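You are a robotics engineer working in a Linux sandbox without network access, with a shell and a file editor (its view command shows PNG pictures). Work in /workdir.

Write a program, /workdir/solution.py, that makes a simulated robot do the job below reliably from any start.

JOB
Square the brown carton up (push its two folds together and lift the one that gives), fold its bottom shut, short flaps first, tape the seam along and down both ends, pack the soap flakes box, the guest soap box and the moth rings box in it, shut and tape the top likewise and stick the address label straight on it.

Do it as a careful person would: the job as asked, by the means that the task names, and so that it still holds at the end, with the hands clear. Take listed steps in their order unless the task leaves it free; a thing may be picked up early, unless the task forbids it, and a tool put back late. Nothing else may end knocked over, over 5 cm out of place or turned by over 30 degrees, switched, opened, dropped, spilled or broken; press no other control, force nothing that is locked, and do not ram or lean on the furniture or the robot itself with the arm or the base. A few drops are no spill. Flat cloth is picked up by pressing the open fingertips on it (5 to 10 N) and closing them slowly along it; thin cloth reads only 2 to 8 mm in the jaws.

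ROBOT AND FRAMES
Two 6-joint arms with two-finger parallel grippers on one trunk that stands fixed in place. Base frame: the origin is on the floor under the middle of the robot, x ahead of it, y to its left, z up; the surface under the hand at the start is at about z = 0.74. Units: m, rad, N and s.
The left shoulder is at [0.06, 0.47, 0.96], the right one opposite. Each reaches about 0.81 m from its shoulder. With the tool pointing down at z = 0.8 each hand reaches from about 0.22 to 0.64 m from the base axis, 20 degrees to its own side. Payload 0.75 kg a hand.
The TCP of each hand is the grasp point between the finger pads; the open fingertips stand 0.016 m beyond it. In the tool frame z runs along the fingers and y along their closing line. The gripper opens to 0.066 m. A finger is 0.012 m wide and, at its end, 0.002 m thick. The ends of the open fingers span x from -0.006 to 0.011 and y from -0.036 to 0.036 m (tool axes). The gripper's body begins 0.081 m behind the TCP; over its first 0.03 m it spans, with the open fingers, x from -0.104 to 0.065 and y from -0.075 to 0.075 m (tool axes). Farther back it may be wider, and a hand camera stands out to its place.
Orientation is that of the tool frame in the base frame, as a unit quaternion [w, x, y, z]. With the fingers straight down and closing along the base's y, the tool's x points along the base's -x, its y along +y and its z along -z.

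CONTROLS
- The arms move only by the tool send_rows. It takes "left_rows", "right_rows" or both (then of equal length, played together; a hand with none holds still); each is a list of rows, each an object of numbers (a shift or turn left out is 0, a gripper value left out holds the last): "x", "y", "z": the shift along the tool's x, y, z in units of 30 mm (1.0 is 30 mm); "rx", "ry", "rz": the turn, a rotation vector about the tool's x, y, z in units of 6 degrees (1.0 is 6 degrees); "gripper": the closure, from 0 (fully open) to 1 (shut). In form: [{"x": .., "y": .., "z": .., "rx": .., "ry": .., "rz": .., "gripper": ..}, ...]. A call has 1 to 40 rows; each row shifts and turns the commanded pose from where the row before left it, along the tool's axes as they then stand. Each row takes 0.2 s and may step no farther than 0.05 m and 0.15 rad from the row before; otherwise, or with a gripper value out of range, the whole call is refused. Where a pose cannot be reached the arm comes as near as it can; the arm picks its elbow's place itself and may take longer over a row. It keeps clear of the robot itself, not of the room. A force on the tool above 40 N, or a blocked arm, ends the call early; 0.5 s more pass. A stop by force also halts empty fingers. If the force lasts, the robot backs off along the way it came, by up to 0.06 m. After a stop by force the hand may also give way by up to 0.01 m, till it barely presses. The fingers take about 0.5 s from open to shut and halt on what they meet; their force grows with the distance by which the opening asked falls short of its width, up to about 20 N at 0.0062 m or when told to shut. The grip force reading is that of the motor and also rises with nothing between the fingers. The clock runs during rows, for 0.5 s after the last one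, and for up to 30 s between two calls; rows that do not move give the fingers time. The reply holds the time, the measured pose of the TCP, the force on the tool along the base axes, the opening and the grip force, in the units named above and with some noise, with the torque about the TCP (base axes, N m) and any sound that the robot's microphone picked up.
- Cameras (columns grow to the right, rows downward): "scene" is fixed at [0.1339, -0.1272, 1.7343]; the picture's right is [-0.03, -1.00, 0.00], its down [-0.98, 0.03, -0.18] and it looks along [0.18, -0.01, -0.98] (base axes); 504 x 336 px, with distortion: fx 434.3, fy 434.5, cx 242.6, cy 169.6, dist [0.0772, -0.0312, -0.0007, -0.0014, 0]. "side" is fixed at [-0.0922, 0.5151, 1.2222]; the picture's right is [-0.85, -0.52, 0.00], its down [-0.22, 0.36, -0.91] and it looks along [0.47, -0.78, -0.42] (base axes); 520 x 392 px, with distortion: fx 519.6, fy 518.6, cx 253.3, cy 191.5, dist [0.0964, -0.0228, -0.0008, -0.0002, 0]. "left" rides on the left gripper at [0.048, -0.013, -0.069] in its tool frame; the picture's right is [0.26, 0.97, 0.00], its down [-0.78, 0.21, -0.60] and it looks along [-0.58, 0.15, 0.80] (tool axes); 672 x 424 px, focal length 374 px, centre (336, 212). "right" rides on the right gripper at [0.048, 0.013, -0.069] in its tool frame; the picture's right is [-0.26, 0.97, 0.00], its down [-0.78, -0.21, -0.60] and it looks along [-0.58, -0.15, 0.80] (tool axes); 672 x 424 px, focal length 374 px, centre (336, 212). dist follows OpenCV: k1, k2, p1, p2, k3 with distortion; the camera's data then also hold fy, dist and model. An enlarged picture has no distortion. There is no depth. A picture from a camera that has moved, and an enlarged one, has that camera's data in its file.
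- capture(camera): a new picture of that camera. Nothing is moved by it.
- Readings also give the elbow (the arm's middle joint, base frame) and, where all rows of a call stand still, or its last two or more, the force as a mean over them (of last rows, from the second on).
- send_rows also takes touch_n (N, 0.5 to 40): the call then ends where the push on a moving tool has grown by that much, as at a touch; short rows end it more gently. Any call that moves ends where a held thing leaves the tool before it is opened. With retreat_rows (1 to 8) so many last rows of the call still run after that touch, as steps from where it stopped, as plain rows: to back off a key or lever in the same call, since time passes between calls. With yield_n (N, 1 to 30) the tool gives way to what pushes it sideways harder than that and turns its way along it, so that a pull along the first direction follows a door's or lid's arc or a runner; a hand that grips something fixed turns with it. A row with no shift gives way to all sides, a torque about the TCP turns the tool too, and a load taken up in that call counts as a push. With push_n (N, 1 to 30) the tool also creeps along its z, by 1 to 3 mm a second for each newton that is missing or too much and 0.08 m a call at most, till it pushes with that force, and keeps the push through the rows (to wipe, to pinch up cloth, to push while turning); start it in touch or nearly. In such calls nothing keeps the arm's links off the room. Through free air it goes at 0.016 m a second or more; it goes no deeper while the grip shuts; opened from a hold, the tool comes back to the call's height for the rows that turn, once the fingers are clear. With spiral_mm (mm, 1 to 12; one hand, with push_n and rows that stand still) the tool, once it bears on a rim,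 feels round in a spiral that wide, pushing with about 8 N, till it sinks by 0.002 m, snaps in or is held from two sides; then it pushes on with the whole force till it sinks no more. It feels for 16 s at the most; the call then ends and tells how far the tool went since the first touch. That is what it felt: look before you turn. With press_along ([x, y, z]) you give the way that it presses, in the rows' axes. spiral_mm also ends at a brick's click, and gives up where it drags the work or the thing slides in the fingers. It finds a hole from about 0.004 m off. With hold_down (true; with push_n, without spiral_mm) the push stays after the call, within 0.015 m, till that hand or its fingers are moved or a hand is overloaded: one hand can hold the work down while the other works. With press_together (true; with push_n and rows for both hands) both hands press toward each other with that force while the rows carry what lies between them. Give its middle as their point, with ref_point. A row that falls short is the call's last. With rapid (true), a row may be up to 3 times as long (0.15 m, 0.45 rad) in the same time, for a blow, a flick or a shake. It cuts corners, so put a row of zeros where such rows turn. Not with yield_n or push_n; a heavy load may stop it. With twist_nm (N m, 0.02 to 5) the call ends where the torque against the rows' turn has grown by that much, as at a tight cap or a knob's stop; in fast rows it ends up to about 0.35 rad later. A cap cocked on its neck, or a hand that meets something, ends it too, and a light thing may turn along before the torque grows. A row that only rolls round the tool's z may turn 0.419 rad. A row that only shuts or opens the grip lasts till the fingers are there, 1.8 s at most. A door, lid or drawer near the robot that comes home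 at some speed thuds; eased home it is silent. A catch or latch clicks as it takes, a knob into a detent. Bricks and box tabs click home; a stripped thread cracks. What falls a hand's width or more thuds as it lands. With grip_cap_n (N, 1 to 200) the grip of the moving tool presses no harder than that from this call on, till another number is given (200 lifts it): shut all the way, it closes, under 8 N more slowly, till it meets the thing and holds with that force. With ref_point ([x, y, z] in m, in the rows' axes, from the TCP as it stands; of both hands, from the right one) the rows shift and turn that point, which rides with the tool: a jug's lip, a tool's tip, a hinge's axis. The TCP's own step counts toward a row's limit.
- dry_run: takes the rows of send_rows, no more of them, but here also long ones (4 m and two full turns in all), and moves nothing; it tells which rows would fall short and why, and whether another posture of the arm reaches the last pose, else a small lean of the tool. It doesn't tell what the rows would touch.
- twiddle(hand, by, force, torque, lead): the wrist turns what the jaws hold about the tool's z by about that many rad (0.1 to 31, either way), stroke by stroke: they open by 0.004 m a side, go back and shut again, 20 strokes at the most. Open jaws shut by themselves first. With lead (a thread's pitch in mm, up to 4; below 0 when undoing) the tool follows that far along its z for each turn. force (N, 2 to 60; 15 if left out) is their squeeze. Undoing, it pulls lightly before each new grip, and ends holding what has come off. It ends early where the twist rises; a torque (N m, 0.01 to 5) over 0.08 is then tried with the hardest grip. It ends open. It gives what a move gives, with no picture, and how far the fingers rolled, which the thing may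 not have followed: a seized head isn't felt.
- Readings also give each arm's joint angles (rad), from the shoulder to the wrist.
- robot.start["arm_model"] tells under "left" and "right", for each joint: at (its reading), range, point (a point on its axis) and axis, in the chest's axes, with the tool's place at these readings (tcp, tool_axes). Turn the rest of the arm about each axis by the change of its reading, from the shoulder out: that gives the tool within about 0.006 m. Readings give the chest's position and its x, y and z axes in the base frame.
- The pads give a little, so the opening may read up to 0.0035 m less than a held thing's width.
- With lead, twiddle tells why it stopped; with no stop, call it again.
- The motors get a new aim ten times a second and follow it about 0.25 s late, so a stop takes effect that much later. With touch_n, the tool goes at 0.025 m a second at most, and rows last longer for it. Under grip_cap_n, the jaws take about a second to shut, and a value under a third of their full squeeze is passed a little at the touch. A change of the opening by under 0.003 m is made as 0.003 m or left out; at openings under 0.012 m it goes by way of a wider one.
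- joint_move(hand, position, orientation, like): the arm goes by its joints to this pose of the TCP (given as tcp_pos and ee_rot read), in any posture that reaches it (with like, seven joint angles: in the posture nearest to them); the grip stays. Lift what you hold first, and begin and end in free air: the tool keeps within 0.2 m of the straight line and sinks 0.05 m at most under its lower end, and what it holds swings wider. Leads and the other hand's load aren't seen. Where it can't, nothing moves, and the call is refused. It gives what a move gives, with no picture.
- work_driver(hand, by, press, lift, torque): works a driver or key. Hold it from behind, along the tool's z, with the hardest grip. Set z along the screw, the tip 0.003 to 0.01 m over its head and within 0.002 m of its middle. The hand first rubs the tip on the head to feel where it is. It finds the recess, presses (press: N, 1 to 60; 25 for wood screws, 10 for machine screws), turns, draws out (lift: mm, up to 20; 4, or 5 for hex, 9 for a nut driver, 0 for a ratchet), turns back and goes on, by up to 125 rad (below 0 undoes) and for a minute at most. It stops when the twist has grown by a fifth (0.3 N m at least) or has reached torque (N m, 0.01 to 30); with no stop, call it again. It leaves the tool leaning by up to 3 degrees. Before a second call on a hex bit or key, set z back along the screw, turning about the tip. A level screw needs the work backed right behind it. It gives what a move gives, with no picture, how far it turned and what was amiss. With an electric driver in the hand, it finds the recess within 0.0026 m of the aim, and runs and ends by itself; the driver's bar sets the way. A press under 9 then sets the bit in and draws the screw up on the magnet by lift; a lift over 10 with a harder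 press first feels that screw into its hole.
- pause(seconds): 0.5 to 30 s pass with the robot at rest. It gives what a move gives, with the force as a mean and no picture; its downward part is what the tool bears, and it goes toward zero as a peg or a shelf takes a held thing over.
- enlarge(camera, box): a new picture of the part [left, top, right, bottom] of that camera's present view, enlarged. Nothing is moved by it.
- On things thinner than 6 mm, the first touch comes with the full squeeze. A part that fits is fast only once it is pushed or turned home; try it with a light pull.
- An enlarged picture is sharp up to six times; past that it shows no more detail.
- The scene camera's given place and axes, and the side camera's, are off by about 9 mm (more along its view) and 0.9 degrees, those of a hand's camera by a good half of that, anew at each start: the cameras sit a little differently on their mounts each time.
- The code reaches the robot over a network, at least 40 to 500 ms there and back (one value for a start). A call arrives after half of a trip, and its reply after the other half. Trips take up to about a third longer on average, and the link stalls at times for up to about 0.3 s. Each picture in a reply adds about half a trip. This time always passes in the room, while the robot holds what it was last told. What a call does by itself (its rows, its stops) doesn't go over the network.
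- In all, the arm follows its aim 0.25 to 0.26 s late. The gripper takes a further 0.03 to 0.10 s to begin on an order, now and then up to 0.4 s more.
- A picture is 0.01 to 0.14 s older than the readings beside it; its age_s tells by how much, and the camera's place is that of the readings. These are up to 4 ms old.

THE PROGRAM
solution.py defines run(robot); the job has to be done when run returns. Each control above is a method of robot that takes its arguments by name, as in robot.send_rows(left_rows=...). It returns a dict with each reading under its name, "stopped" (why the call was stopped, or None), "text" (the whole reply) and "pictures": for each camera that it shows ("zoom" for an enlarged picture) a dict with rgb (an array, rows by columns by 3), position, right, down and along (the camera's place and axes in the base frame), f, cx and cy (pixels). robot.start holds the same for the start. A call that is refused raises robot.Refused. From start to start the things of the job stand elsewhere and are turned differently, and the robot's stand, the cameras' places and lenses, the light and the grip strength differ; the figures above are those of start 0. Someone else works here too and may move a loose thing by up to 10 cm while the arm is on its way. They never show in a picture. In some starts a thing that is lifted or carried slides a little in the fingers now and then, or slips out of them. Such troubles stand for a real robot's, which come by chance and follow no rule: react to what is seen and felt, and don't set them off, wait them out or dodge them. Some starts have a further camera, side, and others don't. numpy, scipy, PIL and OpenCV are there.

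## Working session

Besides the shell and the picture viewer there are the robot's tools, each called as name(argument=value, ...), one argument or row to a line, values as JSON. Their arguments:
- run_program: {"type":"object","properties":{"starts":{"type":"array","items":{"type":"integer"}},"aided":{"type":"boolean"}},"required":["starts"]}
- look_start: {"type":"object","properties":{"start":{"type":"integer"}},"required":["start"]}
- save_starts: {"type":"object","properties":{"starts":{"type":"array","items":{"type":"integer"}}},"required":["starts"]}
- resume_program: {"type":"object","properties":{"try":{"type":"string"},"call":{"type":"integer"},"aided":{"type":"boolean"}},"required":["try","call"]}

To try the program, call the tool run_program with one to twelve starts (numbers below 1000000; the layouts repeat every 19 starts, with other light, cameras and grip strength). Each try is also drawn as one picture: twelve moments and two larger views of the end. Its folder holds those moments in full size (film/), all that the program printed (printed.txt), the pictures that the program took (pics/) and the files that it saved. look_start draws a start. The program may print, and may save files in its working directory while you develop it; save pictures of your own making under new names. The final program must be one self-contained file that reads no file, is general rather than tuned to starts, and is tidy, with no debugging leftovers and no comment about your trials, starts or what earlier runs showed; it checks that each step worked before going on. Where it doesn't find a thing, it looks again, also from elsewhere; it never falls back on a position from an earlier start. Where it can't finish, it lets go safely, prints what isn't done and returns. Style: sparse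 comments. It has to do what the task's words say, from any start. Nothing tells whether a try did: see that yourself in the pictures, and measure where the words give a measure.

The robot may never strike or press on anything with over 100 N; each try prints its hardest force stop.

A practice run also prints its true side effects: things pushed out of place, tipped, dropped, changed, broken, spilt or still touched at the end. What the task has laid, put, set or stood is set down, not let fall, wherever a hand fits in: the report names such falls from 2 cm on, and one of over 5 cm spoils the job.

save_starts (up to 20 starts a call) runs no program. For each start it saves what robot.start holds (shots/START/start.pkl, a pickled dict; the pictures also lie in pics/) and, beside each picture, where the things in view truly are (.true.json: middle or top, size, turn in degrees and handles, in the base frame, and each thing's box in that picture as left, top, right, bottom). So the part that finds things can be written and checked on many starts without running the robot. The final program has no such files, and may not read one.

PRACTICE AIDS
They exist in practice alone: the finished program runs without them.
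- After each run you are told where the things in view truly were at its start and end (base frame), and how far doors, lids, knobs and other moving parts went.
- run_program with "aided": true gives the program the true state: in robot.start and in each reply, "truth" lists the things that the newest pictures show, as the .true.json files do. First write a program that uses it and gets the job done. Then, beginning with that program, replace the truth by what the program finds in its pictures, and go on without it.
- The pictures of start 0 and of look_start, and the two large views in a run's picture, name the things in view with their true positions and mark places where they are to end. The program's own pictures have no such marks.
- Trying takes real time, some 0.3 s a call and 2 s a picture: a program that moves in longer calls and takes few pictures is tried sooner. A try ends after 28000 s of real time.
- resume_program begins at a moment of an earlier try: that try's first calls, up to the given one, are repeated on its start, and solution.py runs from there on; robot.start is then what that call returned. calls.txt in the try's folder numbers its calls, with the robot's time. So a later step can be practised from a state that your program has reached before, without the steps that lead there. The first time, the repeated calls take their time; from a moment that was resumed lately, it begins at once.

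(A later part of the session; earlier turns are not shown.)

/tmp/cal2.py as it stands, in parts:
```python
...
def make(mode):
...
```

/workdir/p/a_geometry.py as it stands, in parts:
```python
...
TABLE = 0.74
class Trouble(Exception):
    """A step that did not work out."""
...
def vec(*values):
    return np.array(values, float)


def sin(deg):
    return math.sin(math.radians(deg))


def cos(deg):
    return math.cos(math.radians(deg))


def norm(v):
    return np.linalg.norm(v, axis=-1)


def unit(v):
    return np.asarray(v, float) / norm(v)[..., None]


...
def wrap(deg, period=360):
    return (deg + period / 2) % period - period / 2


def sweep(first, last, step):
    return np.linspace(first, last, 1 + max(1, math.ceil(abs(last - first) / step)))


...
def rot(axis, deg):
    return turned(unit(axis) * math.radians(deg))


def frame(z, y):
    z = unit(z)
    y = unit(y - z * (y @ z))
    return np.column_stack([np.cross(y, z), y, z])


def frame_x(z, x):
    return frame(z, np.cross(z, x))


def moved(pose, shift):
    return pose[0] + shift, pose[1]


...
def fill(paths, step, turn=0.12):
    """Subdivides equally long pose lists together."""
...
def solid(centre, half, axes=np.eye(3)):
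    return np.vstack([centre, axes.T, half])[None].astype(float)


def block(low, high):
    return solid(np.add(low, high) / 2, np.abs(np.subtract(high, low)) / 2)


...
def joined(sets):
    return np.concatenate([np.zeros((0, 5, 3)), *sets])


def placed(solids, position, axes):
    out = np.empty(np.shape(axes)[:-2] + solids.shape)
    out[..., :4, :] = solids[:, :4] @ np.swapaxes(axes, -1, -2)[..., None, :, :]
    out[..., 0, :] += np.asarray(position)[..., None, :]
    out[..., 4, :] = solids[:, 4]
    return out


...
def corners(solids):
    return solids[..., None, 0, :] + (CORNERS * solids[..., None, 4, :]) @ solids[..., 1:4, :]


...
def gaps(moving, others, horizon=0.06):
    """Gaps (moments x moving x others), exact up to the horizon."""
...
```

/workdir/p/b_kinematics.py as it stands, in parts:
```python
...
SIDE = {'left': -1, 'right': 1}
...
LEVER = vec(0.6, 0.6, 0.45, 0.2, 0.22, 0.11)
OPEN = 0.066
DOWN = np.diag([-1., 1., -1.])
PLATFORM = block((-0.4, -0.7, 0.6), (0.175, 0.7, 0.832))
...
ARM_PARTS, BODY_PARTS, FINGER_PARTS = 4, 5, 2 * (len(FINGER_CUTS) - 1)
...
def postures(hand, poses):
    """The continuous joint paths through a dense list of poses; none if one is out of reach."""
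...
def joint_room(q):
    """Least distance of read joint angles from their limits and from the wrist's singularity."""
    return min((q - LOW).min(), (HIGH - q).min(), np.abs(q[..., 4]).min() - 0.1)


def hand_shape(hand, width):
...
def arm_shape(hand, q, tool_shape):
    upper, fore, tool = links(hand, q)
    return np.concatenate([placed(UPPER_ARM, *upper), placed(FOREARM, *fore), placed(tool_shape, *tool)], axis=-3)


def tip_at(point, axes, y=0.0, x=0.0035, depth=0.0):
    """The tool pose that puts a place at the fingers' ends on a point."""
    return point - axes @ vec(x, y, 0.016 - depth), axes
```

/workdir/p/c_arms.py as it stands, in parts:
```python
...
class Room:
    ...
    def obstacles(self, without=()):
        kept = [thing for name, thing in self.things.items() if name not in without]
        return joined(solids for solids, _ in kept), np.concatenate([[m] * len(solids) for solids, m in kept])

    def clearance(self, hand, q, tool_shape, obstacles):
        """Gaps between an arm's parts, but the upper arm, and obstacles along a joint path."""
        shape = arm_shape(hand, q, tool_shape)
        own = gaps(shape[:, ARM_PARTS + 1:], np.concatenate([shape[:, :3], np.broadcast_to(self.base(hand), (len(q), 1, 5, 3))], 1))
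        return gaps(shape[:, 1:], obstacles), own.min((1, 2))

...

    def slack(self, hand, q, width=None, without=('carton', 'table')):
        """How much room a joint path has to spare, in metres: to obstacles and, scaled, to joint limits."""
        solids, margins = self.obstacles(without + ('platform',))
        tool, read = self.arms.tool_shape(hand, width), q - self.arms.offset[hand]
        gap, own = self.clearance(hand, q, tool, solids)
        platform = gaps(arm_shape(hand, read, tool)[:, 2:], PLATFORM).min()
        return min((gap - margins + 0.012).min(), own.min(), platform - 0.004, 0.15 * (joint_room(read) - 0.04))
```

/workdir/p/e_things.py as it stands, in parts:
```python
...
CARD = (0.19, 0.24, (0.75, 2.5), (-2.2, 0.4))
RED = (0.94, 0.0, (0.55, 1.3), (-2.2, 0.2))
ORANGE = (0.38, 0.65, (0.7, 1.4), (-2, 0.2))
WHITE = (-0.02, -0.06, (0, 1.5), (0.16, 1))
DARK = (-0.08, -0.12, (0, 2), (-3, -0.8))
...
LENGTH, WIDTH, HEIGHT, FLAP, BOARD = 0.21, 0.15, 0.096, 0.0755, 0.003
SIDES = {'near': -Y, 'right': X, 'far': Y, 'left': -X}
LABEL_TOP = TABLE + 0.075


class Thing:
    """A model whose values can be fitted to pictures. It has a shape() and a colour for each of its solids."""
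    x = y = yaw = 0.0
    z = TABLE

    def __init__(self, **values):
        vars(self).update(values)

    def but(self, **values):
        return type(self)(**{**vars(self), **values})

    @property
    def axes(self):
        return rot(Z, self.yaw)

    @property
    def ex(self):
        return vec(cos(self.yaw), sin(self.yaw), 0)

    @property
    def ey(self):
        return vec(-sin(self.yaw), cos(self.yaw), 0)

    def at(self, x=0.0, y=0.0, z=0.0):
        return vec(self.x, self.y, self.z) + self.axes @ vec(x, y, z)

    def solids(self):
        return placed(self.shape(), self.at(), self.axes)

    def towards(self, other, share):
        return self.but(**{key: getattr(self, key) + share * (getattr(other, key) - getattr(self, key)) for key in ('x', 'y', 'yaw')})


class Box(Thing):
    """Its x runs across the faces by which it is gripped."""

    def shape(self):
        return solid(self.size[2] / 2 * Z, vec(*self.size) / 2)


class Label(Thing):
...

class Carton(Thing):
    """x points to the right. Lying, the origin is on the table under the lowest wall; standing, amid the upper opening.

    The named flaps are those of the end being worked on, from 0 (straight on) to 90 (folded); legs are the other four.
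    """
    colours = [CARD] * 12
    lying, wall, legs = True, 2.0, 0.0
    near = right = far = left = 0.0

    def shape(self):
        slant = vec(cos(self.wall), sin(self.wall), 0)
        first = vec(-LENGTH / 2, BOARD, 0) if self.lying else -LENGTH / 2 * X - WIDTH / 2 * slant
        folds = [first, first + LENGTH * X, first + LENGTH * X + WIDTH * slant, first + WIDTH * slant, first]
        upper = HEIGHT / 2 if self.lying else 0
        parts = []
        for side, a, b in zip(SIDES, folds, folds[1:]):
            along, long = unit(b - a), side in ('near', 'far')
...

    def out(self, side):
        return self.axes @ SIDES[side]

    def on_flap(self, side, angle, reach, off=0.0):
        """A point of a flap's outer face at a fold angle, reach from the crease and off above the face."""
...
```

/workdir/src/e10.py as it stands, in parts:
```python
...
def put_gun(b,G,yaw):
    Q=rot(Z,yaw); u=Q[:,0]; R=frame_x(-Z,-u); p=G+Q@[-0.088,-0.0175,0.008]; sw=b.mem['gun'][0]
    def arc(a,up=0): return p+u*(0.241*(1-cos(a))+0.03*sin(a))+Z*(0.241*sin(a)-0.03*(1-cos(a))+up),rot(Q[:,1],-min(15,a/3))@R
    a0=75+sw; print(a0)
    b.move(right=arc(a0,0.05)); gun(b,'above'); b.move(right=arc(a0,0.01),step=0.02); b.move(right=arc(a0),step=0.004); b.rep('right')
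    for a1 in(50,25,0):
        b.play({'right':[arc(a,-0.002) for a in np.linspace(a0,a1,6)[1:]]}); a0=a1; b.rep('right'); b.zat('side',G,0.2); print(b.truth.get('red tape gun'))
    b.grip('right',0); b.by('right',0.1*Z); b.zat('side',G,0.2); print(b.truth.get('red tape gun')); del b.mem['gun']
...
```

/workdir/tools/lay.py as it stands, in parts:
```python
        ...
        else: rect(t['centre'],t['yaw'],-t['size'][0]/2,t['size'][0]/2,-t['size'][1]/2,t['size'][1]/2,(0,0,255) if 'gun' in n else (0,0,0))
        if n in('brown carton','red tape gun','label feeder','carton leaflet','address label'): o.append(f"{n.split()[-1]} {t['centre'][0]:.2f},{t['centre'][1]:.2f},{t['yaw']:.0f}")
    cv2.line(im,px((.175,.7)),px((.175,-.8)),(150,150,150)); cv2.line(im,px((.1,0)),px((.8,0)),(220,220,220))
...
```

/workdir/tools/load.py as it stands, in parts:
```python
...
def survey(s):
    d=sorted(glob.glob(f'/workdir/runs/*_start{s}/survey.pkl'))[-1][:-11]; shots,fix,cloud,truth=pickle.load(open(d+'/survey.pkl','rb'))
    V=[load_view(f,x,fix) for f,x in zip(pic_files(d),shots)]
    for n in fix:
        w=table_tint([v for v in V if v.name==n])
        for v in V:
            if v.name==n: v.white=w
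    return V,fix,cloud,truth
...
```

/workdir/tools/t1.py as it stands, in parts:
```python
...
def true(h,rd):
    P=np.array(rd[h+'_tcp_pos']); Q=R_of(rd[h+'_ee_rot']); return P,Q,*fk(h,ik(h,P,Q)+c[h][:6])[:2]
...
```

```bash
cd /workdir && python - <<'E'
s=open('p/e_things.py').read()
a=s.index('class Thing:'); b=s.index('class Carton')
s=s[:a].replace("LABEL_TOP = TABLE + 0.075\n","")+'''class Thing:
    """A model that can be fitted to pictures: a shape(), a colour for each of its solids, a place and a turn.

    z is the level of what it stands on, height that of its origin above it.
    """
    x = y = yaw = height = 0.0
    z = TABLE

    def __init__(self, **values):
        vars(self).update(values)

    def but(self, **values):
        return type(self)(**{**vars(self), **values})

    def become(self, other, **values):
        vars(self).update(vars(other), **values)

    @property
    def axes(self):
        return rot(Z, self.yaw)

    @property
    def ex(self):
        return vec(cos(self.yaw), sin(self.yaw), 0)

    @property
    def ey(self):
        return vec(-sin(self.yaw), cos(self.yaw), 0)

    def at(self, x=0.0, y=0.0, z=0.0):
        return vec(self.x, self.y, self.z + self.height) + self.axes @ vec(x, y, z)

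    def solids(self):
        return placed(self.shape(), self.at(), self.axes)

    def bulk(self):
        return self.solids()

    def towards(self, other, share):
        return self.but(**{key: getattr(self, key) + share * (getattr(other, key) - getattr(self, key))
                           for key in ('x', 'y', 'yaw')})


class Box(Thing):
    """Its x runs across the faces by which it is gripped."""

    def shape(self):
        return solid(self.size[2] / 2 * Z, vec(*self.size) / 2)


class Label(Thing):
    name, colours, height = 'address label', [WHITE], 0.075

    def shape(self):
        return solid(0 * Z, (0.0382, 0.0575, 0.0002))


class Feeder(Label):
    """With the label on it, which juts out along -y."""
    name, colours = 'label feeder', [WHITE, DARK]

    def shape(self):
        return joined([super().shape(), block((-0.059, -0.0236, -0.0005), (0.059, 0.0828, -0.075))])


def disc(centre, radius, half, n):
    return joined(solid(centre, (radius, radius * math.tan(math.pi / 2 / n), half), rot(Z, 180 * k / n)) for k in range(n))


class Gun(Thing):
    """Its origin is the middle of the handle; x points ahead, and the roller lies toward -y."""
    name, colours, height = 'tape gun', [RED] + [ORANGE] * 6 + [RED] * 4, 0.029
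    HANDLE, ROLL, ROLLER = solid(0 * Z, (0.0643, 0.0096, 0.0143)), vec(0.1238, 0.0275, 0), vec(0.229, -0.035, 0)
    BULK = joined([HANDLE, disc(ROLL, 0.052, 0.029, 4), solid(vec(0.187, -0.021, 0), (0.057, 0.014, 0.029), rot(Z, -18))])

    def shape(self):
        return joined([self.HANDLE, disc(self.ROLL, 0.052, 0.024, 6), disc(self.ROLL, 0.0355, 0.025, 4)])

    def bulk(self):
        return placed(self.BULK, self.at(), self.axes)


class HeldGun(Gun):
    """The gun hanging from the right hand: x, y, z are in the tool's frame; it swings about y and gives about x."""
    z = swing = give = 0.0
    tool = (0 * Z, np.eye(3))

    def in_hand(self):
        return vec(self.x, self.y, self.z), rot(Y, -self.swing) @ rot(X, -self.give) @ rot(Y, -90)

    def load(self):
        return placed(self.BULK, *self.in_hand())

    def solids(self):
        return placed(placed(self.shape(), *self.in_hand()), *self.tool)


'''+s[b:]
s=s.replace('''    colours = [CARD] * 12
    lying, wall, legs = True, 2.0, 0.0
    near = right = far = left = 0.0
''','''    name, colours = 'carton', [CARD] * 12
    lying, wall, legs = True, 2.0, 0.0
    near = right = far = left = 0.0

    @property
    def height(self):
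        return 0 if self.lying else 0.098 if self.legs else 0.172
''')
s=s.replace('''    def out(self, side):''','''    def flaps(self, shorts, longs):
        return self.but(left=shorts, right=shorts, near=longs, far=longs)

    def out(self, side):''')
open('p/e_things.py','w').write(s)

s=open('p/c_arms.py').read()
i=s.index('    def slack(self')
s=s[:i]+'''    def slack(self, hand, q, tool, without=()):
        """How much room a joint path has to spare, in metres: to obstacles and, scaled, to joint limits."""
        solids, margins = self.obstacles((*without, 'table', 'platform'))
        read = q - self.arms.offset[hand]
        gap, own = self.clearance(hand, q, tool, solids)
        platform = gaps(arm_shape(hand, read, tool[:BODY_PARTS + FINGER_PARTS])[:, 2:], PLATFORM).min()
        table = corners(arm_shape(hand, q, tool[:BODY_PARTS]))[..., 2].min() - TABLE
        return min((gap - margins + 0.015).min(), own.min(), platform - 0.002, table, 0.15 * (joint_room(read) - 0.03))

    def spare(self, solids, without=()):
        others, margins = self.obstacles((*without, 'table'))
        return (gaps(solids[None], others) - margins + 0.015).min()


'''
open('p/c_arms.py','w').write(s)
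E
cat > p/g_strokes.py <<'E'
# ---------------------------------------------------------------- strokes: what one hand does in a step

class Stroke:
    """Named phases of poses, made anew from the things as they were last seen, in one of several variants."""

    def __init__(self, make, hand, *things):
        self.make, self.hand, self.things = make, hand, things
        self.variant, self.path, self.slack = make.variants[0], None, None

    def phases(self, variant=None):
        return self.make(self.hand, *self.things, **(variant or self.variant))

    def __getitem__(self, phase):
        return {self.hand: self.phases()[phase]}

    def tool(self):
        loads = [thing.load() for thing in self.things if isinstance(thing, HeldGun)]
        return joined([hand_shape(self.hand, self.make.width), *loads])


def stroke(width=OPEN, touches=('carton',), **choices):
    def declare(make):
        make.width, make.touches = width, touches
        make.variants = [dict(zip(choices, values)) for values in itertools.product(*choices.values())]
        make.variants.sort(key=lambda variant: sum(choices[key].index(value) for key, value in variant.items()))
        return make
    return declare


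def leaning(out, lean):
    """The direction of fingers that point down while the hand leans out."""
    return -Z * cos(lean) - out * sin(lean)


def raised(pose, by):
    return moved(pose, by * Z)


@stroke(lean=(25, 0, 42), sign=(1, -1), shift=(0, 0.05, -0.05))
def drag(hand, carton, target, lean, sign, shift):
    """Both open fingertips press on the flat or folded carton and take it along."""
    along, depth = (0.06, 0.003) if carton.lying else (0.02 * SIDE[hand], -0.002)

    def pose(c):
        axes = frame(leaning(SIDE[hand] * c.ex, lean), sign * c.ey)
        return tip_at(c.at(along + shift, 0, depth + 0.0045 * sin(lean)), axes)
    first, last, clear = pose(carton), pose(target), 0.016 if carton.lying else 0.055
    return dict(start=[raised(first, clear + 0.045)], near=[raised(first, clear)], press=[first],
                go=[pose(carton.towards(target, share)) for share in sweep(0, 1, 0.25)],
                away=[raised(last, clear + 0.045)])


def slanted(out, lean):
    return frame_x(leaning(out, lean), out * cos(lean) - Z * sin(lean))


@stroke()
def stop_fold(hand, c):
    """Holds the fold that stays on the table."""
    def pose(angle, gap=0.0):
        lean = np.interp(angle, [25, 85], [3, 52])
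        return tip_at(c.at(-0.105 - gap, 0, 0.0005 + 0.009 * sin(lean)), slanted(-c.ex, lean), x=-0.001)
    return dict(start=[raised(pose(2, 0.012), 0.06)], near=[raised(pose(2, 0.008), 0.012)], down=[pose(2, 0.008)],
                squeeze=[pose(2)], **{f'open {angle}': [pose(angle)] for angle in (8, 20, 32)},
                upright=[pose(angle) for angle in sweep(36, 90, 4.5)],
                away=[raised(pose(90, 0.03), 0.02), raised(pose(60, 0.08), 0.1)])


@stroke(lean=(30, 18))
def lift_fold(hand, c, lean):
    """Pushes the other fold toward it and lifts it over."""
    def pose(angle, gap=0.0):
        fold = vec(0.213 + 0.147 * cos(angle), 0.004 + 0.147 * sin(angle))
        x, z = fold + gap * unit(fold)
        depth = np.interp(angle, [20, 70], [0.0025, 0.005])
        return tip_at(c.at(x - 0.105, 0, z - np.interp(angle, [50, 90], [0, 0.008])),
                      slanted(c.ex, np.interp(angle, [30, 90], [lean, -10])), x=-0.001 - 0.42 * depth, depth=depth)
    return dict(start=[raised(pose(2, 0.014), 0.055)], near=[raised(pose(2, 0.012), 0.012)], down=[pose(2, 0.012)],
                squeeze=[pose(2, -0.012)],
                **{f'open {angle}': [pose(angle, -press)] for angle, press in ((8, 0.012), (20, 0.01), (32, 0.008))},
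                upright=[pose(angle, -0.005) for angle in sweep(36, 90, 4.5)],
                lift=[raised(pose(90, -0.005), 0.03)], away=[raised(pose(90, 0.02), 0.08)])


@stroke(0, swing=(30, 10), dip=(0.2, 0.45), sign=(1, -1))
def brace(hand, c, swing, dip, sign):
    """Folds a short bottom flap in while the carton lies, so that it keeps the walls from springing back."""
    def pose(angle, off=0.0):
        off, turn = off + 0.003, swing * angle / 100
        point = c.at(-0.1035 + 0.06 * sin(angle) - off * cos(angle), -0.05 - 0.06 * cos(angle) - off * sin(angle), 0.1)
        return tip_at(point, frame_x(c.axes @ vec(cos(turn), sin(turn), -dip), -sign * Z))
    return dict(start=[pose(0, 0.07)], near=[pose(0, 0.008)], fold=[pose(angle) for angle in sweep(0, 100, 8)],
                away=[pose(angle, 0.006) for angle in sweep(90, 10, 20)] + [pose(0, 0.06)])


def carried(start, end, turn, via, share, up=0.0):
    """The middle of the carton's walls and its change of attitude, on a way that rolls it toward the robot at via."""
    leg = np.interp(share, [0, 1, 2, 3], [0, via, via, 1])
    place, roll = start.towards(end, leg), -turn * np.clip(share - 1, 0, 1)
    middle = 0.078 * Z if start.lying else -HEIGHT / 2 * Z
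    lowest = ((corners(start.shape()) - middle) @ rot(X, roll)[2]).min()
    return vec(place.x, place.y, place.z - lowest + up), place.axes @ rot(X, roll), middle


def carry_shares(turn):
    return [0, 0.5, *sweep(1, 2, 10 / max(turn, 10)), 2.5, 3]


def carry_sweep(start, end, turn, via):
    ways = (carried(start, end, turn, via, share, 0.02) for share in carry_shares(turn))
    return joined(placed(start.shape(), centre - axes @ middle, axes) for centre, axes, middle in ways)


@stroke(twist=(-18, 18, 0, -36, 36), tilt=(7, 0, 14), sign=(1, -1))
def carry(hand, start, end, turn, via, twist, tilt, sign):
    """One of two hands that clamp the carton between its end walls."""
    def pose(share, gap, up=0.0):
        centre, axes, _ = carried(start, end, turn, via, share, up)
        out, lean = SIDE[hand] * X, tilt * (1 - 2 * np.clip(share - 1, 0, 1) * (turn == 180))
        if start.lying:
            grip, tool = 0.022 * Z, frame(-out * cos(tilt - 7) + Y * sin(tilt - 7) * np.clip(share - 1, 0, 1), sign * Z)
        else:
            grip, tool = (-0.012 if turn else 0.012) * Z, frame_x(leaning(out, 90 - lean), rot(X, twist) @ Z * sign)
        return tip_at(centre + axes @ (grip + out * (0.108 + gap)), axes @ tool)
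    squeeze, high = -0.007, max(0.1, 0.16 - start.z * 0)
    return dict(start=[pose(0, 0.05, high)], near=[pose(0, 0.045, 0.03), pose(0, 0.025)], clamp=[pose(0, squeeze)],
                lift=[pose(0, squeeze, 0.02)], go=[pose(share, squeeze, 0.02) for share in carry_shares(turn)],
                lower=[pose(3, squeeze)], free=[pose(3, 0.025)], away=[pose(3, 0.045, 0.03), pose(3, 0.05, high)])


def straddling(c, side, along, lean, tilt, sign):
    """One open finger folds a flap while the other comes down outside its wall and holds the carton back."""
    out = c.out(side)
    axes = frame(leaning(out, lean) * cos(tilt) + c.ex * sin(tilt), sign * (out * cos(lean) - Z * sin(lean)))
    return lambda angle, off=0.0: tip_at(c.on_flap(side, angle, OPEN * cos(lean) - 0.0055, off) + along, axes, y=-sign * 0.034)


@stroke(sign=(1, -1))
def hold_short(hand, c, sign):
    pose, rest = straddling(c, 'left', 0.032 * c.ey, 48, 0, sign), min(c.left, 60)
    return dict(start=[raised(pose(rest, 0.028), 0.06)], near=[pose(rest, 0.014)],
                half=[pose(angle) for angle in np.linspace(rest - 10, max(rest, 40), 11)],
                fold=[pose(angle) for angle in np.linspace(max(rest, 40), 97, 9)],
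                away=[moved(pose(97), 0.02 * Z - 0.03 * c.ex), moved(pose(97), 0.11 * Z - 0.08 * c.ex)])


@stroke()
def span_shorts(hand, c):
    """Folds the right flap with one finger; then each finger holds one short flap down."""
    def pose(angle, off=0.0, inward=0.0, lean=12):
        point = c.on_flap('right', angle, 0.055, off) + 0.032 * c.ey - inward * c.ex
        return tip_at(point, frame(leaning(c.ex, max(lean, 8 - angle)), -c.ex), y=-0.033)
    rest = min(c.right, 60)
    return dict(start=[raised(pose(rest, 0.02), 0.07)], near=[pose(rest, 0.014)],
                half=[pose(angle) for angle in np.linspace(rest - 10, max(rest, 40), 11)],
                fold=[pose(angle) for angle in np.linspace(max(rest, 40), 92, 9)],
                span=[pose(92, 0, 0.0185), pose(98, 0, 0.022, 0)],
                away=[raised(pose(98, 0, 0.022, 0), 0.02), pose(90, 0.1, -0.05, 30)])


@stroke(0.05, sign=(1, -1))
def pinch_long(hand, c, sign):
    """Takes the near flap by its end and rolls it about its crease, which puts no push on the carton."""
    def pose(angle, lead=0.0, back=0.0):
        roll = angle + lead
        axes = frame(c.ex * cos(15) - (Z * cos(roll) + c.ey * sin(roll)) * sin(15), sign * (c.ey * cos(roll) - Z * sin(roll)))
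        return tip_at(c.on_flap('near', angle, 0.056, -0.0017) - (0.083 + back) * c.ex, axes)
    rest = min(c.near, 42)
    return dict(start=[raised(pose(rest, 0, 0.075), 0.04)], near=[pose(rest, 0, 0.05)], around=[pose(rest)],
                fold=[pose(angle, min(angle - rest, 14)) for angle in sweep(rest, 72, 4.5)],
                back=[pose(angle) for angle in sweep(65, 42, 8)],
                away=[pose(42, 0, 0.06), moved(pose(42, 0, 0.06), 0.05 * (Z - c.ey))])


@stroke(sign=(1, -1))
def hold_long(hand, c, sign):
    pose, rest = straddling(c, 'near', -0.05 * c.ex, 22, 22, sign), min(c.near, 60)
    return dict(start=[moved(pose(rest, 0.04), 0.04 * Z - 0.05 * c.ex)], near=[pose(rest - 8, 0.025), pose(rest - 5, 0.006)],
                fold=[pose(angle) for angle in sweep(rest - 5, 98, 6.5)],
                away=[pose(75, 0.01), pose(50, 0.03), moved(pose(50, 0.03), 0.05 * Z - 0.04 * c.ex)])


@stroke(0, sign=(1, -1))
def push_long(hand, c, sign):
    axes, rest = frame_x(c.axes @ vec(-0.61, -0.18, -0.77), sign * Z), min(c.far, 60)

    def pose(angle, off=0.0):
        return tip_at(c.on_flap('far', angle, 0.057, off + 0.003) - 0.04 * c.ex, axes)
    return dict(start=[moved(pose(rest, 0.03), 0.08 * Z + 0.04 * c.ex)], near=[raised(pose(rest, 0.025), 0.04), pose(rest, 0.016)],
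                fold=[pose(angle) for angle in sweep(rest - 12, 96, 6.5)],
                away=[raised(pose(75), 0.02), raised(pose(65), 0.06), moved(pose(65), 0.09 * Z + 0.06 * c.ex)])


def spreading(hand, c, side, lean):
    out = SIDE[hand] * c.ex

    def pose(angle):
        return tip_at(c.on_flap(side, angle, 0.058, -0.0067), frame_x(leaning(out, lean), -out))
    inside = max(getattr(c, side), 0) + 16
    return dict(start=[moved(pose(inside), 0.08 * Z + 0.03 * out)], near=[raised(pose(inside), 0.035)], enter=[pose(inside)],
                bend=[pose(angle) for angle in sweep(16, -58, 6.5)],
                away=[*map(pose, (-45, -30, -12)), moved(pose(-12), 0.06 * Z + 0.02 * out), moved(pose(-12), 0.09 * Z + 0.05 * out)])


@stroke(0)
def spread_short(hand, c):
    return spreading(hand, c, hand, 20)


@stroke(0)
def spread_long(hand, c):
    return spreading(hand, c, {'left': 'near', 'right': 'far'}[hand], 35)


def box_stroke(name):
    @stroke(touches=(name, 'carton'), sign=(1, -1), more=(0, 12, -12))
    def take_box(hand, box, target, tilt, over, sign, more):
        """Grips a box from above and sets it down elsewhere; the target's turn says how the hand stands there."""
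        def pose(b, up=0.0):
            return tip_at(b.at(z=b.size[2] - 0.016 + up), b.axes @ rot(X, tilt + more) @ frame(-Z, -X))
        box = box.but(yaw=target.yaw + sign * 90 + wrap(box.yaw - target.yaw - sign * 90, 180))
        high = over - box.z
        return dict(start=[pose(box, 0.09)], near=[pose(box, 0.035)], around=[pose(box)], lift=[pose(box, high)],
                    go=[pose(box.towards(target, share), high) for share in sweep(0, 1, 0.25)],
                    above=[pose(target, 0.012)], down=[pose(target)], out=[pose(target, 0.03)], away=[pose(target, high)])
    return take_box


def gun_arc(gun, angle, tilt):
    """The hand's pose on the handle when the gun is raised about its roller end."""
    ahead, up = 0.241 * (1 - cos(angle)) + 0.03 * sin(angle) * (tilt > 0), 0.241 * sin(angle) - 0.03 * (1 - cos(angle))
    return gun.at(ahead, 0, up + 0.006), gun.axes @ rot(Y, -min(tilt, angle / 3)) @ DOWN


@stroke(touches=('tape gun',))
def take_gun(hand, gun):
    grip = gun_arc(gun, 0, 0)
    return dict(start=[raised(grip, 0.13)], near=[raised(grip, 0.05)], around=[grip],
                lift=[gun_arc(gun, angle, 0) for angle in sweep(0, 78, 6)] + [raised(gun_arc(gun, 78, 0), 0.04)])


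@stroke(touches=('tape gun',))
def lay_gun(hand, gun, swing):
    first = 75 + swing
    return dict(start=[raised(gun_arc(gun, first, 15), 0.05)], near=[raised(gun_arc(gun, first, 15), 0.01)],
                touch=[gun_arc(gun, first, 15)],
                lay=[raised(gun_arc(gun, angle, 15), -0.002) for angle in sweep(first, 0, 5)],
                away=[raised(gun_arc(gun, 0, 0), 0.12)])


def rolling(c, held, x, z, lean, facing, press, give=6.2, skew=0.0):
    """The roller pressed on a place of the seam's line, on a face from 0 (left wall) by 90 (top) to 180 (right wall)."""
    def axes(angle):
        pull = rot(Z, skew) @ c.ex
        return np.column_stack([leaning(pull, angle), Z * sin(angle) - pull * cos(angle), np.cross(pull, Z)])
    roller = c.at(x, 0, z) + (Z * sin(facing) - c.ex * cos(facing)) * (0.0125 - press)
    origin, turn = held.but(give=0).in_hand()
    R = axes(lean - give) @ turn.T
    return roller - axes(lean) @ Gun.ROLLER - R @ origin + 0.006 * Z, R


def holding(c, along, turn, lean, sign):
    axes = c.axes @ rot(Z, turn) @ frame(leaning(-X, lean), sign * Y)
    return lambda up, across=0.0: tip_at(c.at(along, across, up), axes)


@stroke(sign=(1, -1))
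def hold_end(hand, c, sign):
    """Holds both long flaps down at the left end."""
    pose = holding(c, -0.08, 0, 42, sign)
    clear = moved(pose(0.11), -0.02 * c.ex)
    return dict(start=[clear], near=[pose(0.065)], press=[pose(-0.012)], away=[pose(0.04), clear])


@stroke(sign=(1, -1), turn=(80, 65))
def hold_edge(hand, c, sign, turn):
    """Holds the carton down by its near flap, clear of the seam."""
    pose = holding(c, -0.035, turn, 47, sign)
    return dict(start=[pose(0.08, -0.1)], near=[pose(0.025, -0.05)], press=[pose(-0.025, -0.05)],
                away=[pose(0.02, -0.05), pose(0.08, -0.1)])


@stroke(0.02, touches=('carton', 'tape gun'))
def tape_right(hand, c, held):
    """From the middle of the seam to the right end and down that wall."""
    pose = functools.partial(rolling, c, held)
    return dict(start=[pose(0.1, 0.1, 45, 90, 0, 0)], near=[pose(-0.02, 0.045, 45, 90, 0, 0), pose(-0.02, 0.015, 45, 90, 0, 0)],
                press=[pose(-0.02, 0.0015, 45, 90, 0.012)],
                top=[pose(x, 0.0015, np.interp(x, [0.03, 0.108], [45, 60]), 90, 0.012) for x in sweep(-0.02, 0.108, 0.01)],
                edge=[pose(0.122, 0.004, 65, 135, 0, 4), pose(0.118, -0.024, 80, 180, 0, -4.3)],
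                wall=[pose(0.108, -0.024, 80, 180, press, -4.3) for press in sweep(-0.003, 0.024, 0.003)],
                away=[pose(0.16, -0.02, 60, 180, 0, 0), pose(0.2, 0.05, 35, 180, 0, 0)])


@stroke(0.02, touches=('carton', 'tape gun'))
def tape_left(hand, c, held):
    """Up the left wall and along the seam, onto the first strip."""
    pose = functools.partial(rolling, c, held)
    return dict(start=[pose(0.06, 0.06, 33, 90, 0, 0)],
                near=[pose(-0.135, 0.035, 28, 0, 0, 0), pose(-0.118, -0.04, 17, 0, 0, 0, -5)],
                press=[pose(-0.108, -0.04, 16, 0, 0.018, skew=-5)],
                wall=[pose(-0.108, z, np.interp(z, [-0.04, 0], [16, 21]), 0, 0.018, skew=-5) for z in sweep(-0.04, 0, 0.005)],
                edge=[pose(-0.108, 0.0015, 21, facing, 0.018 - 0.008 * facing / 90, skew=-5 * cos(facing))
                      for facing in sweep(11, 90, 12)],
                top=[pose(x, 0.0015, np.interp(x, [-0.108, 0], [21, 30]), 90, 0.012) for x in sweep(-0.1, 0, 0.01)],
                away=[pose(0.1, 0.08, 40, 90, 0, 0)])


LABEL_SIDE = -0.03


@stroke(0.026, touches=('carton', 'label feeder'), sign=(1, -1), turn=(-25, -5, -45))
def take_label(hand, label, c, sign, turn):
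    """Pinches the end that juts out of the feeder, and lays the label's other end down first."""
    def pose(point, way, pitch, back=0.0):
        axes = rot(np.cross(Z, way), pitch) @ frame(rot(Z, turn) @ way, sign * Z)
        return tip_at(point - back * axes[:, 2], axes)
    end, spot, way = label.at(0, -0.042), c.at(-0.042, LABEL_SIDE, 0.002), c.ex
    high = max(spot[2] + 0.07 - end[2], 0.06)
    return dict(start=[raised(pose(end, label.ey, 12, 0.06), 0.06)], near=[pose(end, label.ey, 12, 0.04)],
                around=[pose(end, label.ey, 12)], peel=[raised(pose(end, label.ey, 12, 0.02), 0.03)],
                go=[raised(pose(end, label.ey, 12, 0.03), high), raised(pose(spot, way, 28), 0.07)],
                lay=[raised(pose(spot, way, 28), 0.012)],
                out=[moved(pose(spot, way, 28), 0.012 * Z - 0.035 * way)],
                away=[moved(pose(spot, way, 28), 0.08 * Z - 0.08 * way)])


@stroke(0.04, sign=(1, -1), lean=(25, 10))
def press_label(hand, c, label, sign, lean):
    axes = frame(leaning(c.ex, lean), sign * c.ey)
    phases = dict(start=[tip_at(label.at(0, 0.07, 0.08), axes)])
    for i, along in enumerate((0.04, 0.015, -0.015, -0.04)):
        above = tip_at(label.at(0, along, 0.016), axes)
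        phases.update({f'above {i}': [above], f'press {i}': [raised(above, -0.023)], f'lift {i}': [above]})
    return dict(phases, away=phases['start'])


E
cat > p/h_planning.py <<'E'
# ---------------------------------------------------------------- choosing variants and places

ENOUGH = 0.015


def rate(room, stroke, floor=-1.0):
    """Gives a stroke its roomiest variant and joint path, and tells its slack; anything below the floor is as bad."""
    hand, tool, best = stroke.hand, stroke.tool(), floor
    stroke.path = None
    for rank, variant in enumerate(stroke.make.variants):
        cap = ENOUGH - 0.0003 * rank
        if best >= cap:
            break
        poses = [pose for phase in stroke.phases(variant).values() for pose in phase]
        for q in postures(hand, fill({hand: poses}, 0.04, 0.3)[hand]):
            q -= 2 * np.pi * np.round((q.max(0) + q.min(0)) / (4 * np.pi))
            if min(cap, 0.15 * (joint_room(q - room.arms.offset[hand]) - 0.03)) > best:
                slack = min(cap, room.slack(hand, thinned(q), tool, stroke.make.touches)) - 0.0001 * (q[0, 4] < 0)
                if slack > best:
                    best, stroke.variant, stroke.path = slack, variant, q
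    stroke.slack = best
    return best


def thinned(q, spacing=0.025):
    way = np.r_[0, np.cumsum(norm(np.diff(q, axis=0) * LEVER))]
    return q[np.r_[np.unique(way // spacing, return_index=True)[1], -1]]


def rate_all(room, needs, floor=-1.0, order=None):
    """The least slack among needs: strokes, solids that the carton sweeps, or plain numbers."""
    least, order = ENOUGH, order or list(range(len(needs)))
    for i in list(order):
        need = needs[i]
        least = min(least, rate(room, need, floor) if isinstance(need, Stroke) else
                    room.spare(need, ('carton',)) if isinstance(need, np.ndarray) else need)
        if least <= floor:
            order.insert(0, order.pop(order.index(i)))
            break
    return least


def best_of(room, options, needs):
    """The best of (cost, option) pairs by the slack of what each needs, less its cost; also that slack and those needs."""
    best, order, found = -1.0, [], None
    for cost, option in sorted(options, key=lambda pair: pair[0]):
        if ENOUGH - 0.002 - cost <= best:
            break
        wanted = needs(option)
        order = order or list(range(len(wanted)))
        slack = rate_all(room, wanted, best + cost, order)
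        if slack - cost > best + 1e-9:
            best, found = slack - cost, (option, slack, wanted)
    if found is None:
        raise Trouble('no place within reach')
    return found


def places_around(thing, x, y):
    for dx, dy, turn in itertools.product(sweep(-0.045, 0.09, 0.015), sweep(-0.1, 0.1, 0.02), (0, -8, 8, -16, 16)):
        yield 0.04 * math.hypot(dx, dy) + 0.0002 * abs(turn), thing.but(x=x + dx, y=y + dy, yaw=turn - 90)


E
cat > /tmp/pl.py <<'E'
exec(open('/workdir/tools/load.py').read()); exec(open('/workdir/tools/dry.py').read())
def truth0(s):
    T={}
    for f in glob.glob(f'/workdir/shots/{s}/pics/*.true.json'): T.update({t['name']:t for t in json.load(open(f))['things']})
    try: T.update(pickle.load(open(f'/workdir/runs/072_start{s}/survey.pkl','rb'))[3])
    except FileNotFoundError: pass
    return T
for s in range(19):
    T=truth0(s); print(s,*[(n.split()[-1],*T[n]['centre'][:2],int(T[n]['yaw'])) if n in T else None for n in('brown carton','address label','carton leaflet','red tape gun')])
E
python /tmp/pl.py 2>&1 | tail -19
```

```text
0 ('carton', 0.344, -0.189, -103) ('label', 0.468, 0.078, -112) ('leaflet', 0.615, -0.26, -97) ('gun', 0.375, -0.621, -22)
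1 ('carton', 0.424, -0.168, -107) ('label', 0.601, 0.123, -106) ('leaflet', 0.69, -0.188, -88) None
2 ('carton', 0.39, -0.159, -85) ('label', 0.54, 0.149, -90) ('leaflet', 0.666, -0.146, -85) ('gun', 0.443, -0.484, -13)
3 ('carton', 0.313, -0.057, -81) ('label', 0.473, 0.24, -116) ('leaflet', 0.617, -0.089, -90) ('gun', 0.434, -0.437, -20)
4 ('carton', 0.353, -0.085, -85) ('label', 0.531, 0.133, -102) ('leaflet', 0.67, -0.202, -89) ('gun', 0.481, -0.557, -23)
5 ('carton', 0.295, -0.076, -76) ('label', 0.487, 0.167, -85) ('leaflet', 0.584, -0.128, -89) ('gun', 0.447, -0.48, 3)
6 ('carton', 0.375, -0.055, -94) ('label', 0.513, 0.165, -86) ('leaflet', 0.684, -0.146, -88) ('gun', 0.376, -0.464, 2)
7 ('carton', 0.422, -0.251, -97) ('label', 0.536, 0.014, -71) ('leaflet', 0.66, -0.299, -99) ('gun', 0.38, -0.634, -12)
8 ('carton', 0.39, -0.2, -90) ('label', 0.494, 0.06, -90) ('leaflet', 0.655, -0.24, -90) ('gun', 0.4, -0.57, 0)
9 ('carton', 0.349, -0.131, -93) ('label', 0.486, 0.107, -75) ('leaflet', 0.592, -0.22, -85) ('gun', 0.469, -0.571, 21)
10 ('carton', 0.423, -0.125, -118) ('label', 0.517, 0.182, -98) ('leaflet', 0.686, -0.181, -93) ('gun', 0.387, -0.499, -18)
11 ('carton', 0.468, 0.016, -83) ('label', 0.608, 0.225, -94) ('leaflet', 0.75, -0.109, -101) ('gun', 0.557, -0.47, 25)
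12 ('carton', 0.477, -0.179, -82) ('label', 0.553, 0.154, -76) None None
13 ('carton', 0.403, -0.29, -105) ('label', 0.549, 0.026, -94) None ('gun', 0.402, -0.646, -21)
14 ('carton', 0.402, -0.058, -70) ('label', 0.552, 0.153, -93) None None
15 ('carton', 0.433, -0.082, -91) ('label', 0.548, 0.181, -94) None None
16 None ('label', 0.524, 0.064, -90) None None
17 None ('label', 0.471, 0.153, -75) None None
18 ('carton', 0.48, -0.066, -92) ('label', 0.562, 0.177, -95) None None
```

```bash
cd /workdir && sed -n '/^def run/,$p' runs/065_start6/solution.py | cut -c1-260 | tail -13; cut -c1-170 runs/065_start6/printed.txt | head -40; grep -h "align\|vertical" runs/05[7-9]*/printed.txt runs/06*/printed.txt | cut -c1-120 | head -6
```

```text
    def G(x,z,phi,a,press,give=6.2):
        n=-ex*cos(a)+Z*sin(a); return gun_pose(b,P(x,0,z)+n*(0.0125-press),phi,ex,give)
    b.mem['give']=6
    b.move(right=G(0.122,0.004,65,135,0,4),step=0.008); b.move(right=G(0.116,-0.01,84,180,0,-1),step=0.01); look_('out',('side',),0.1)
    for p in np.arange(0,0.026,0.003):
        r=b.play({'right':[G(0.108,-0.01,84,180,p,-1)]}); b.rep('right',str(p))
        if 'rip' in r['text']: break
    p+=0.003; look_('land',('side',),0.1)
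    for z,g in((-0.02,2),(-0.03,4),(-0.04,5),(-0.05,5)):
        b.move(right=G(0.108,z,84+g,180,p,g),step=0.006); b.rep('right',str(z)); gun(b,'',0)
    look_('down',('side',),0.1)
    b.move(right=G(0.16,-0.02,60,180,0,0),step=0.015); b.move(right=G(0.2,0.05,35,180,0,0),step=0.015); look_('away',('side',),0.05)
    b.move(left=H(-0.1,0.05,0,42),step=0.015); b.mark('tacked')
out r t=330.6 p=[ 0.314 -0.473  0.968] e=[-2. -0. -2.] r=[-0.5  0.5  0.2] F=[-2.7  3.3 -3. ] w=0.0221 g=31.6
out | C [0.242, -0.109, 0.864] -90.0 90 | in [0.319, -0.109, 0.906] -90.0 | BB=90.3 BT=0.8 FB=90.3 FT=0.8 LB=90.0 LT=0.7 RB=90.0 RW=87.5
out in tool: h [-2. -0.  6.] swing -1.7 inplane -3.2
0.0 r t=334.2 p=[ 0.315 -0.466  0.968] e=[-1. -1. -1.] r=[-1.1 -0.2  0.4] F=[ 5.1 -4.5 -7.5] w=0.0221 g=32.3
TEXT ['heard: rip']
0.003 r t=335.0 p=[ 0.315 -0.464  0.968] e=[-1. -3. -1.] r=[-1.5 -0.3  0.3] F=[  5.6 -10.5  -7.1] w=0.0221 g=32.1
land r t=335.0 p=[ 0.315 -0.464  0.968] e=[-1. -3. -1.] r=[-1.5 -0.3  0.3] F=[  5.6 -10.5  -7.1] w=0.0221 g=32.1
land | C [0.242, -0.109, 0.864] -90.0 90 | in [0.319, -0.109, 0.906] -90.0 | BB=90.3 BT=0.9 FB=90.3 FT=0.8 LB=90.0 LT=0.7 RB=90.0 RW=87.5
land in tool: h [-2.  0.  6.] swing -1.8 inplane -4.2
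TEXT ['heard: rip']
-0.02 r t=339.1 p=[ 0.315 -0.462  0.95 ] e=[-1. -2. -2.] r=[-1.3 -0.1  0.1] F=[ 1.1 -6.5  0. ] w=0.0221 g=31.9
 in tool: h [-1.  0.  5.] swing -1.1 inplane -4.6
-0.03 r t=342.0 p=[ 0.315 -0.463  0.932] e=[-2. -1. -2.] r=[-0.9  0.4  0.3] F=[-3.7  2.8 -1.4] w=0.0223 g=31.7
 in tool: h [-2. -0.  6.] swing -1.5 inplane -4.3
-0.04 r t=344.8 p=[ 0.315 -0.465  0.917] e=[-1. -2. -2.] r=[-1.  -0.3 -0.1] F=[-5.1  2.7 -0.8] w=0.0223 g=31.7
 in tool: h [-2.  0.  5.] swing -1.9 inplane -4.8
-0.05 r t=347.3 p=[ 0.315 -0.465  0.908] e=[-1. -2. -2.] r=[-1.3 -0.4  0. ] F=[-3.6  2.6 -0.8] w=0.0223 g=32.3
 in tool: h [-3. -0.  5.] swing -1.8 inplane -4.5
down r t=348.5 p=[ 0.315 -0.465  0.908] e=[-1. -3. -2.] r=[-1.3 -0.4  0. ] F=[-3.6  2.4 -0.4] w=0.0223 g=31.9
down | C [0.242, -0.109, 0.864] -90.0 90 | in [0.319, -0.109, 0.906] -90.0 | BB=90.3 BT=0.8 FB=90.3 FT=0.7 LB=90.0 LT=0.7 RB=90.0 RW=87.5
down in tool: h [-2.  0.  6.] swing -1.8 inplane -4.5
TEXT ['heard: snap']
away r t=357.0 p=[ 0.315 -0.431  1.184] e=[-1. -2. -2.] r=[-0.7  0.7 -0.1] F=[-5.6  1.5 -9.7] w=0.0223 g=31.8
away | C [0.242, -0.109, 0.864] -90.0 90 | in [0.319, -0.109, 0.906] -90.0 | BB=90.3 BT=0.8 BW=92.5 FB=90.3 FT=0.7 LB=90.0 LT=0.7 LW=87.5 RB=90.0
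away in tool: h [-2. -1.  6.] swing -1.3 inplane -5.0
MARK tacked 247
align in tool: h [-0. -1.  6.] swing 35.5 inplane -0.1
vertical in tool: h [-2. -2.  6.] swing 4.9 inplane 0.3
align in tool: h [-0. -1.  6.] swing 35.5 inplane -0.1
vertical in tool: h [-2. -2.  6.] swing 5.2 inplane 0.2
align in tool: h [-0. -1.  6.] swing 38.5 inplane -0.2
vertical in tool: h [-3. -1.  6.] swing -2.3 inplane -0.1
```

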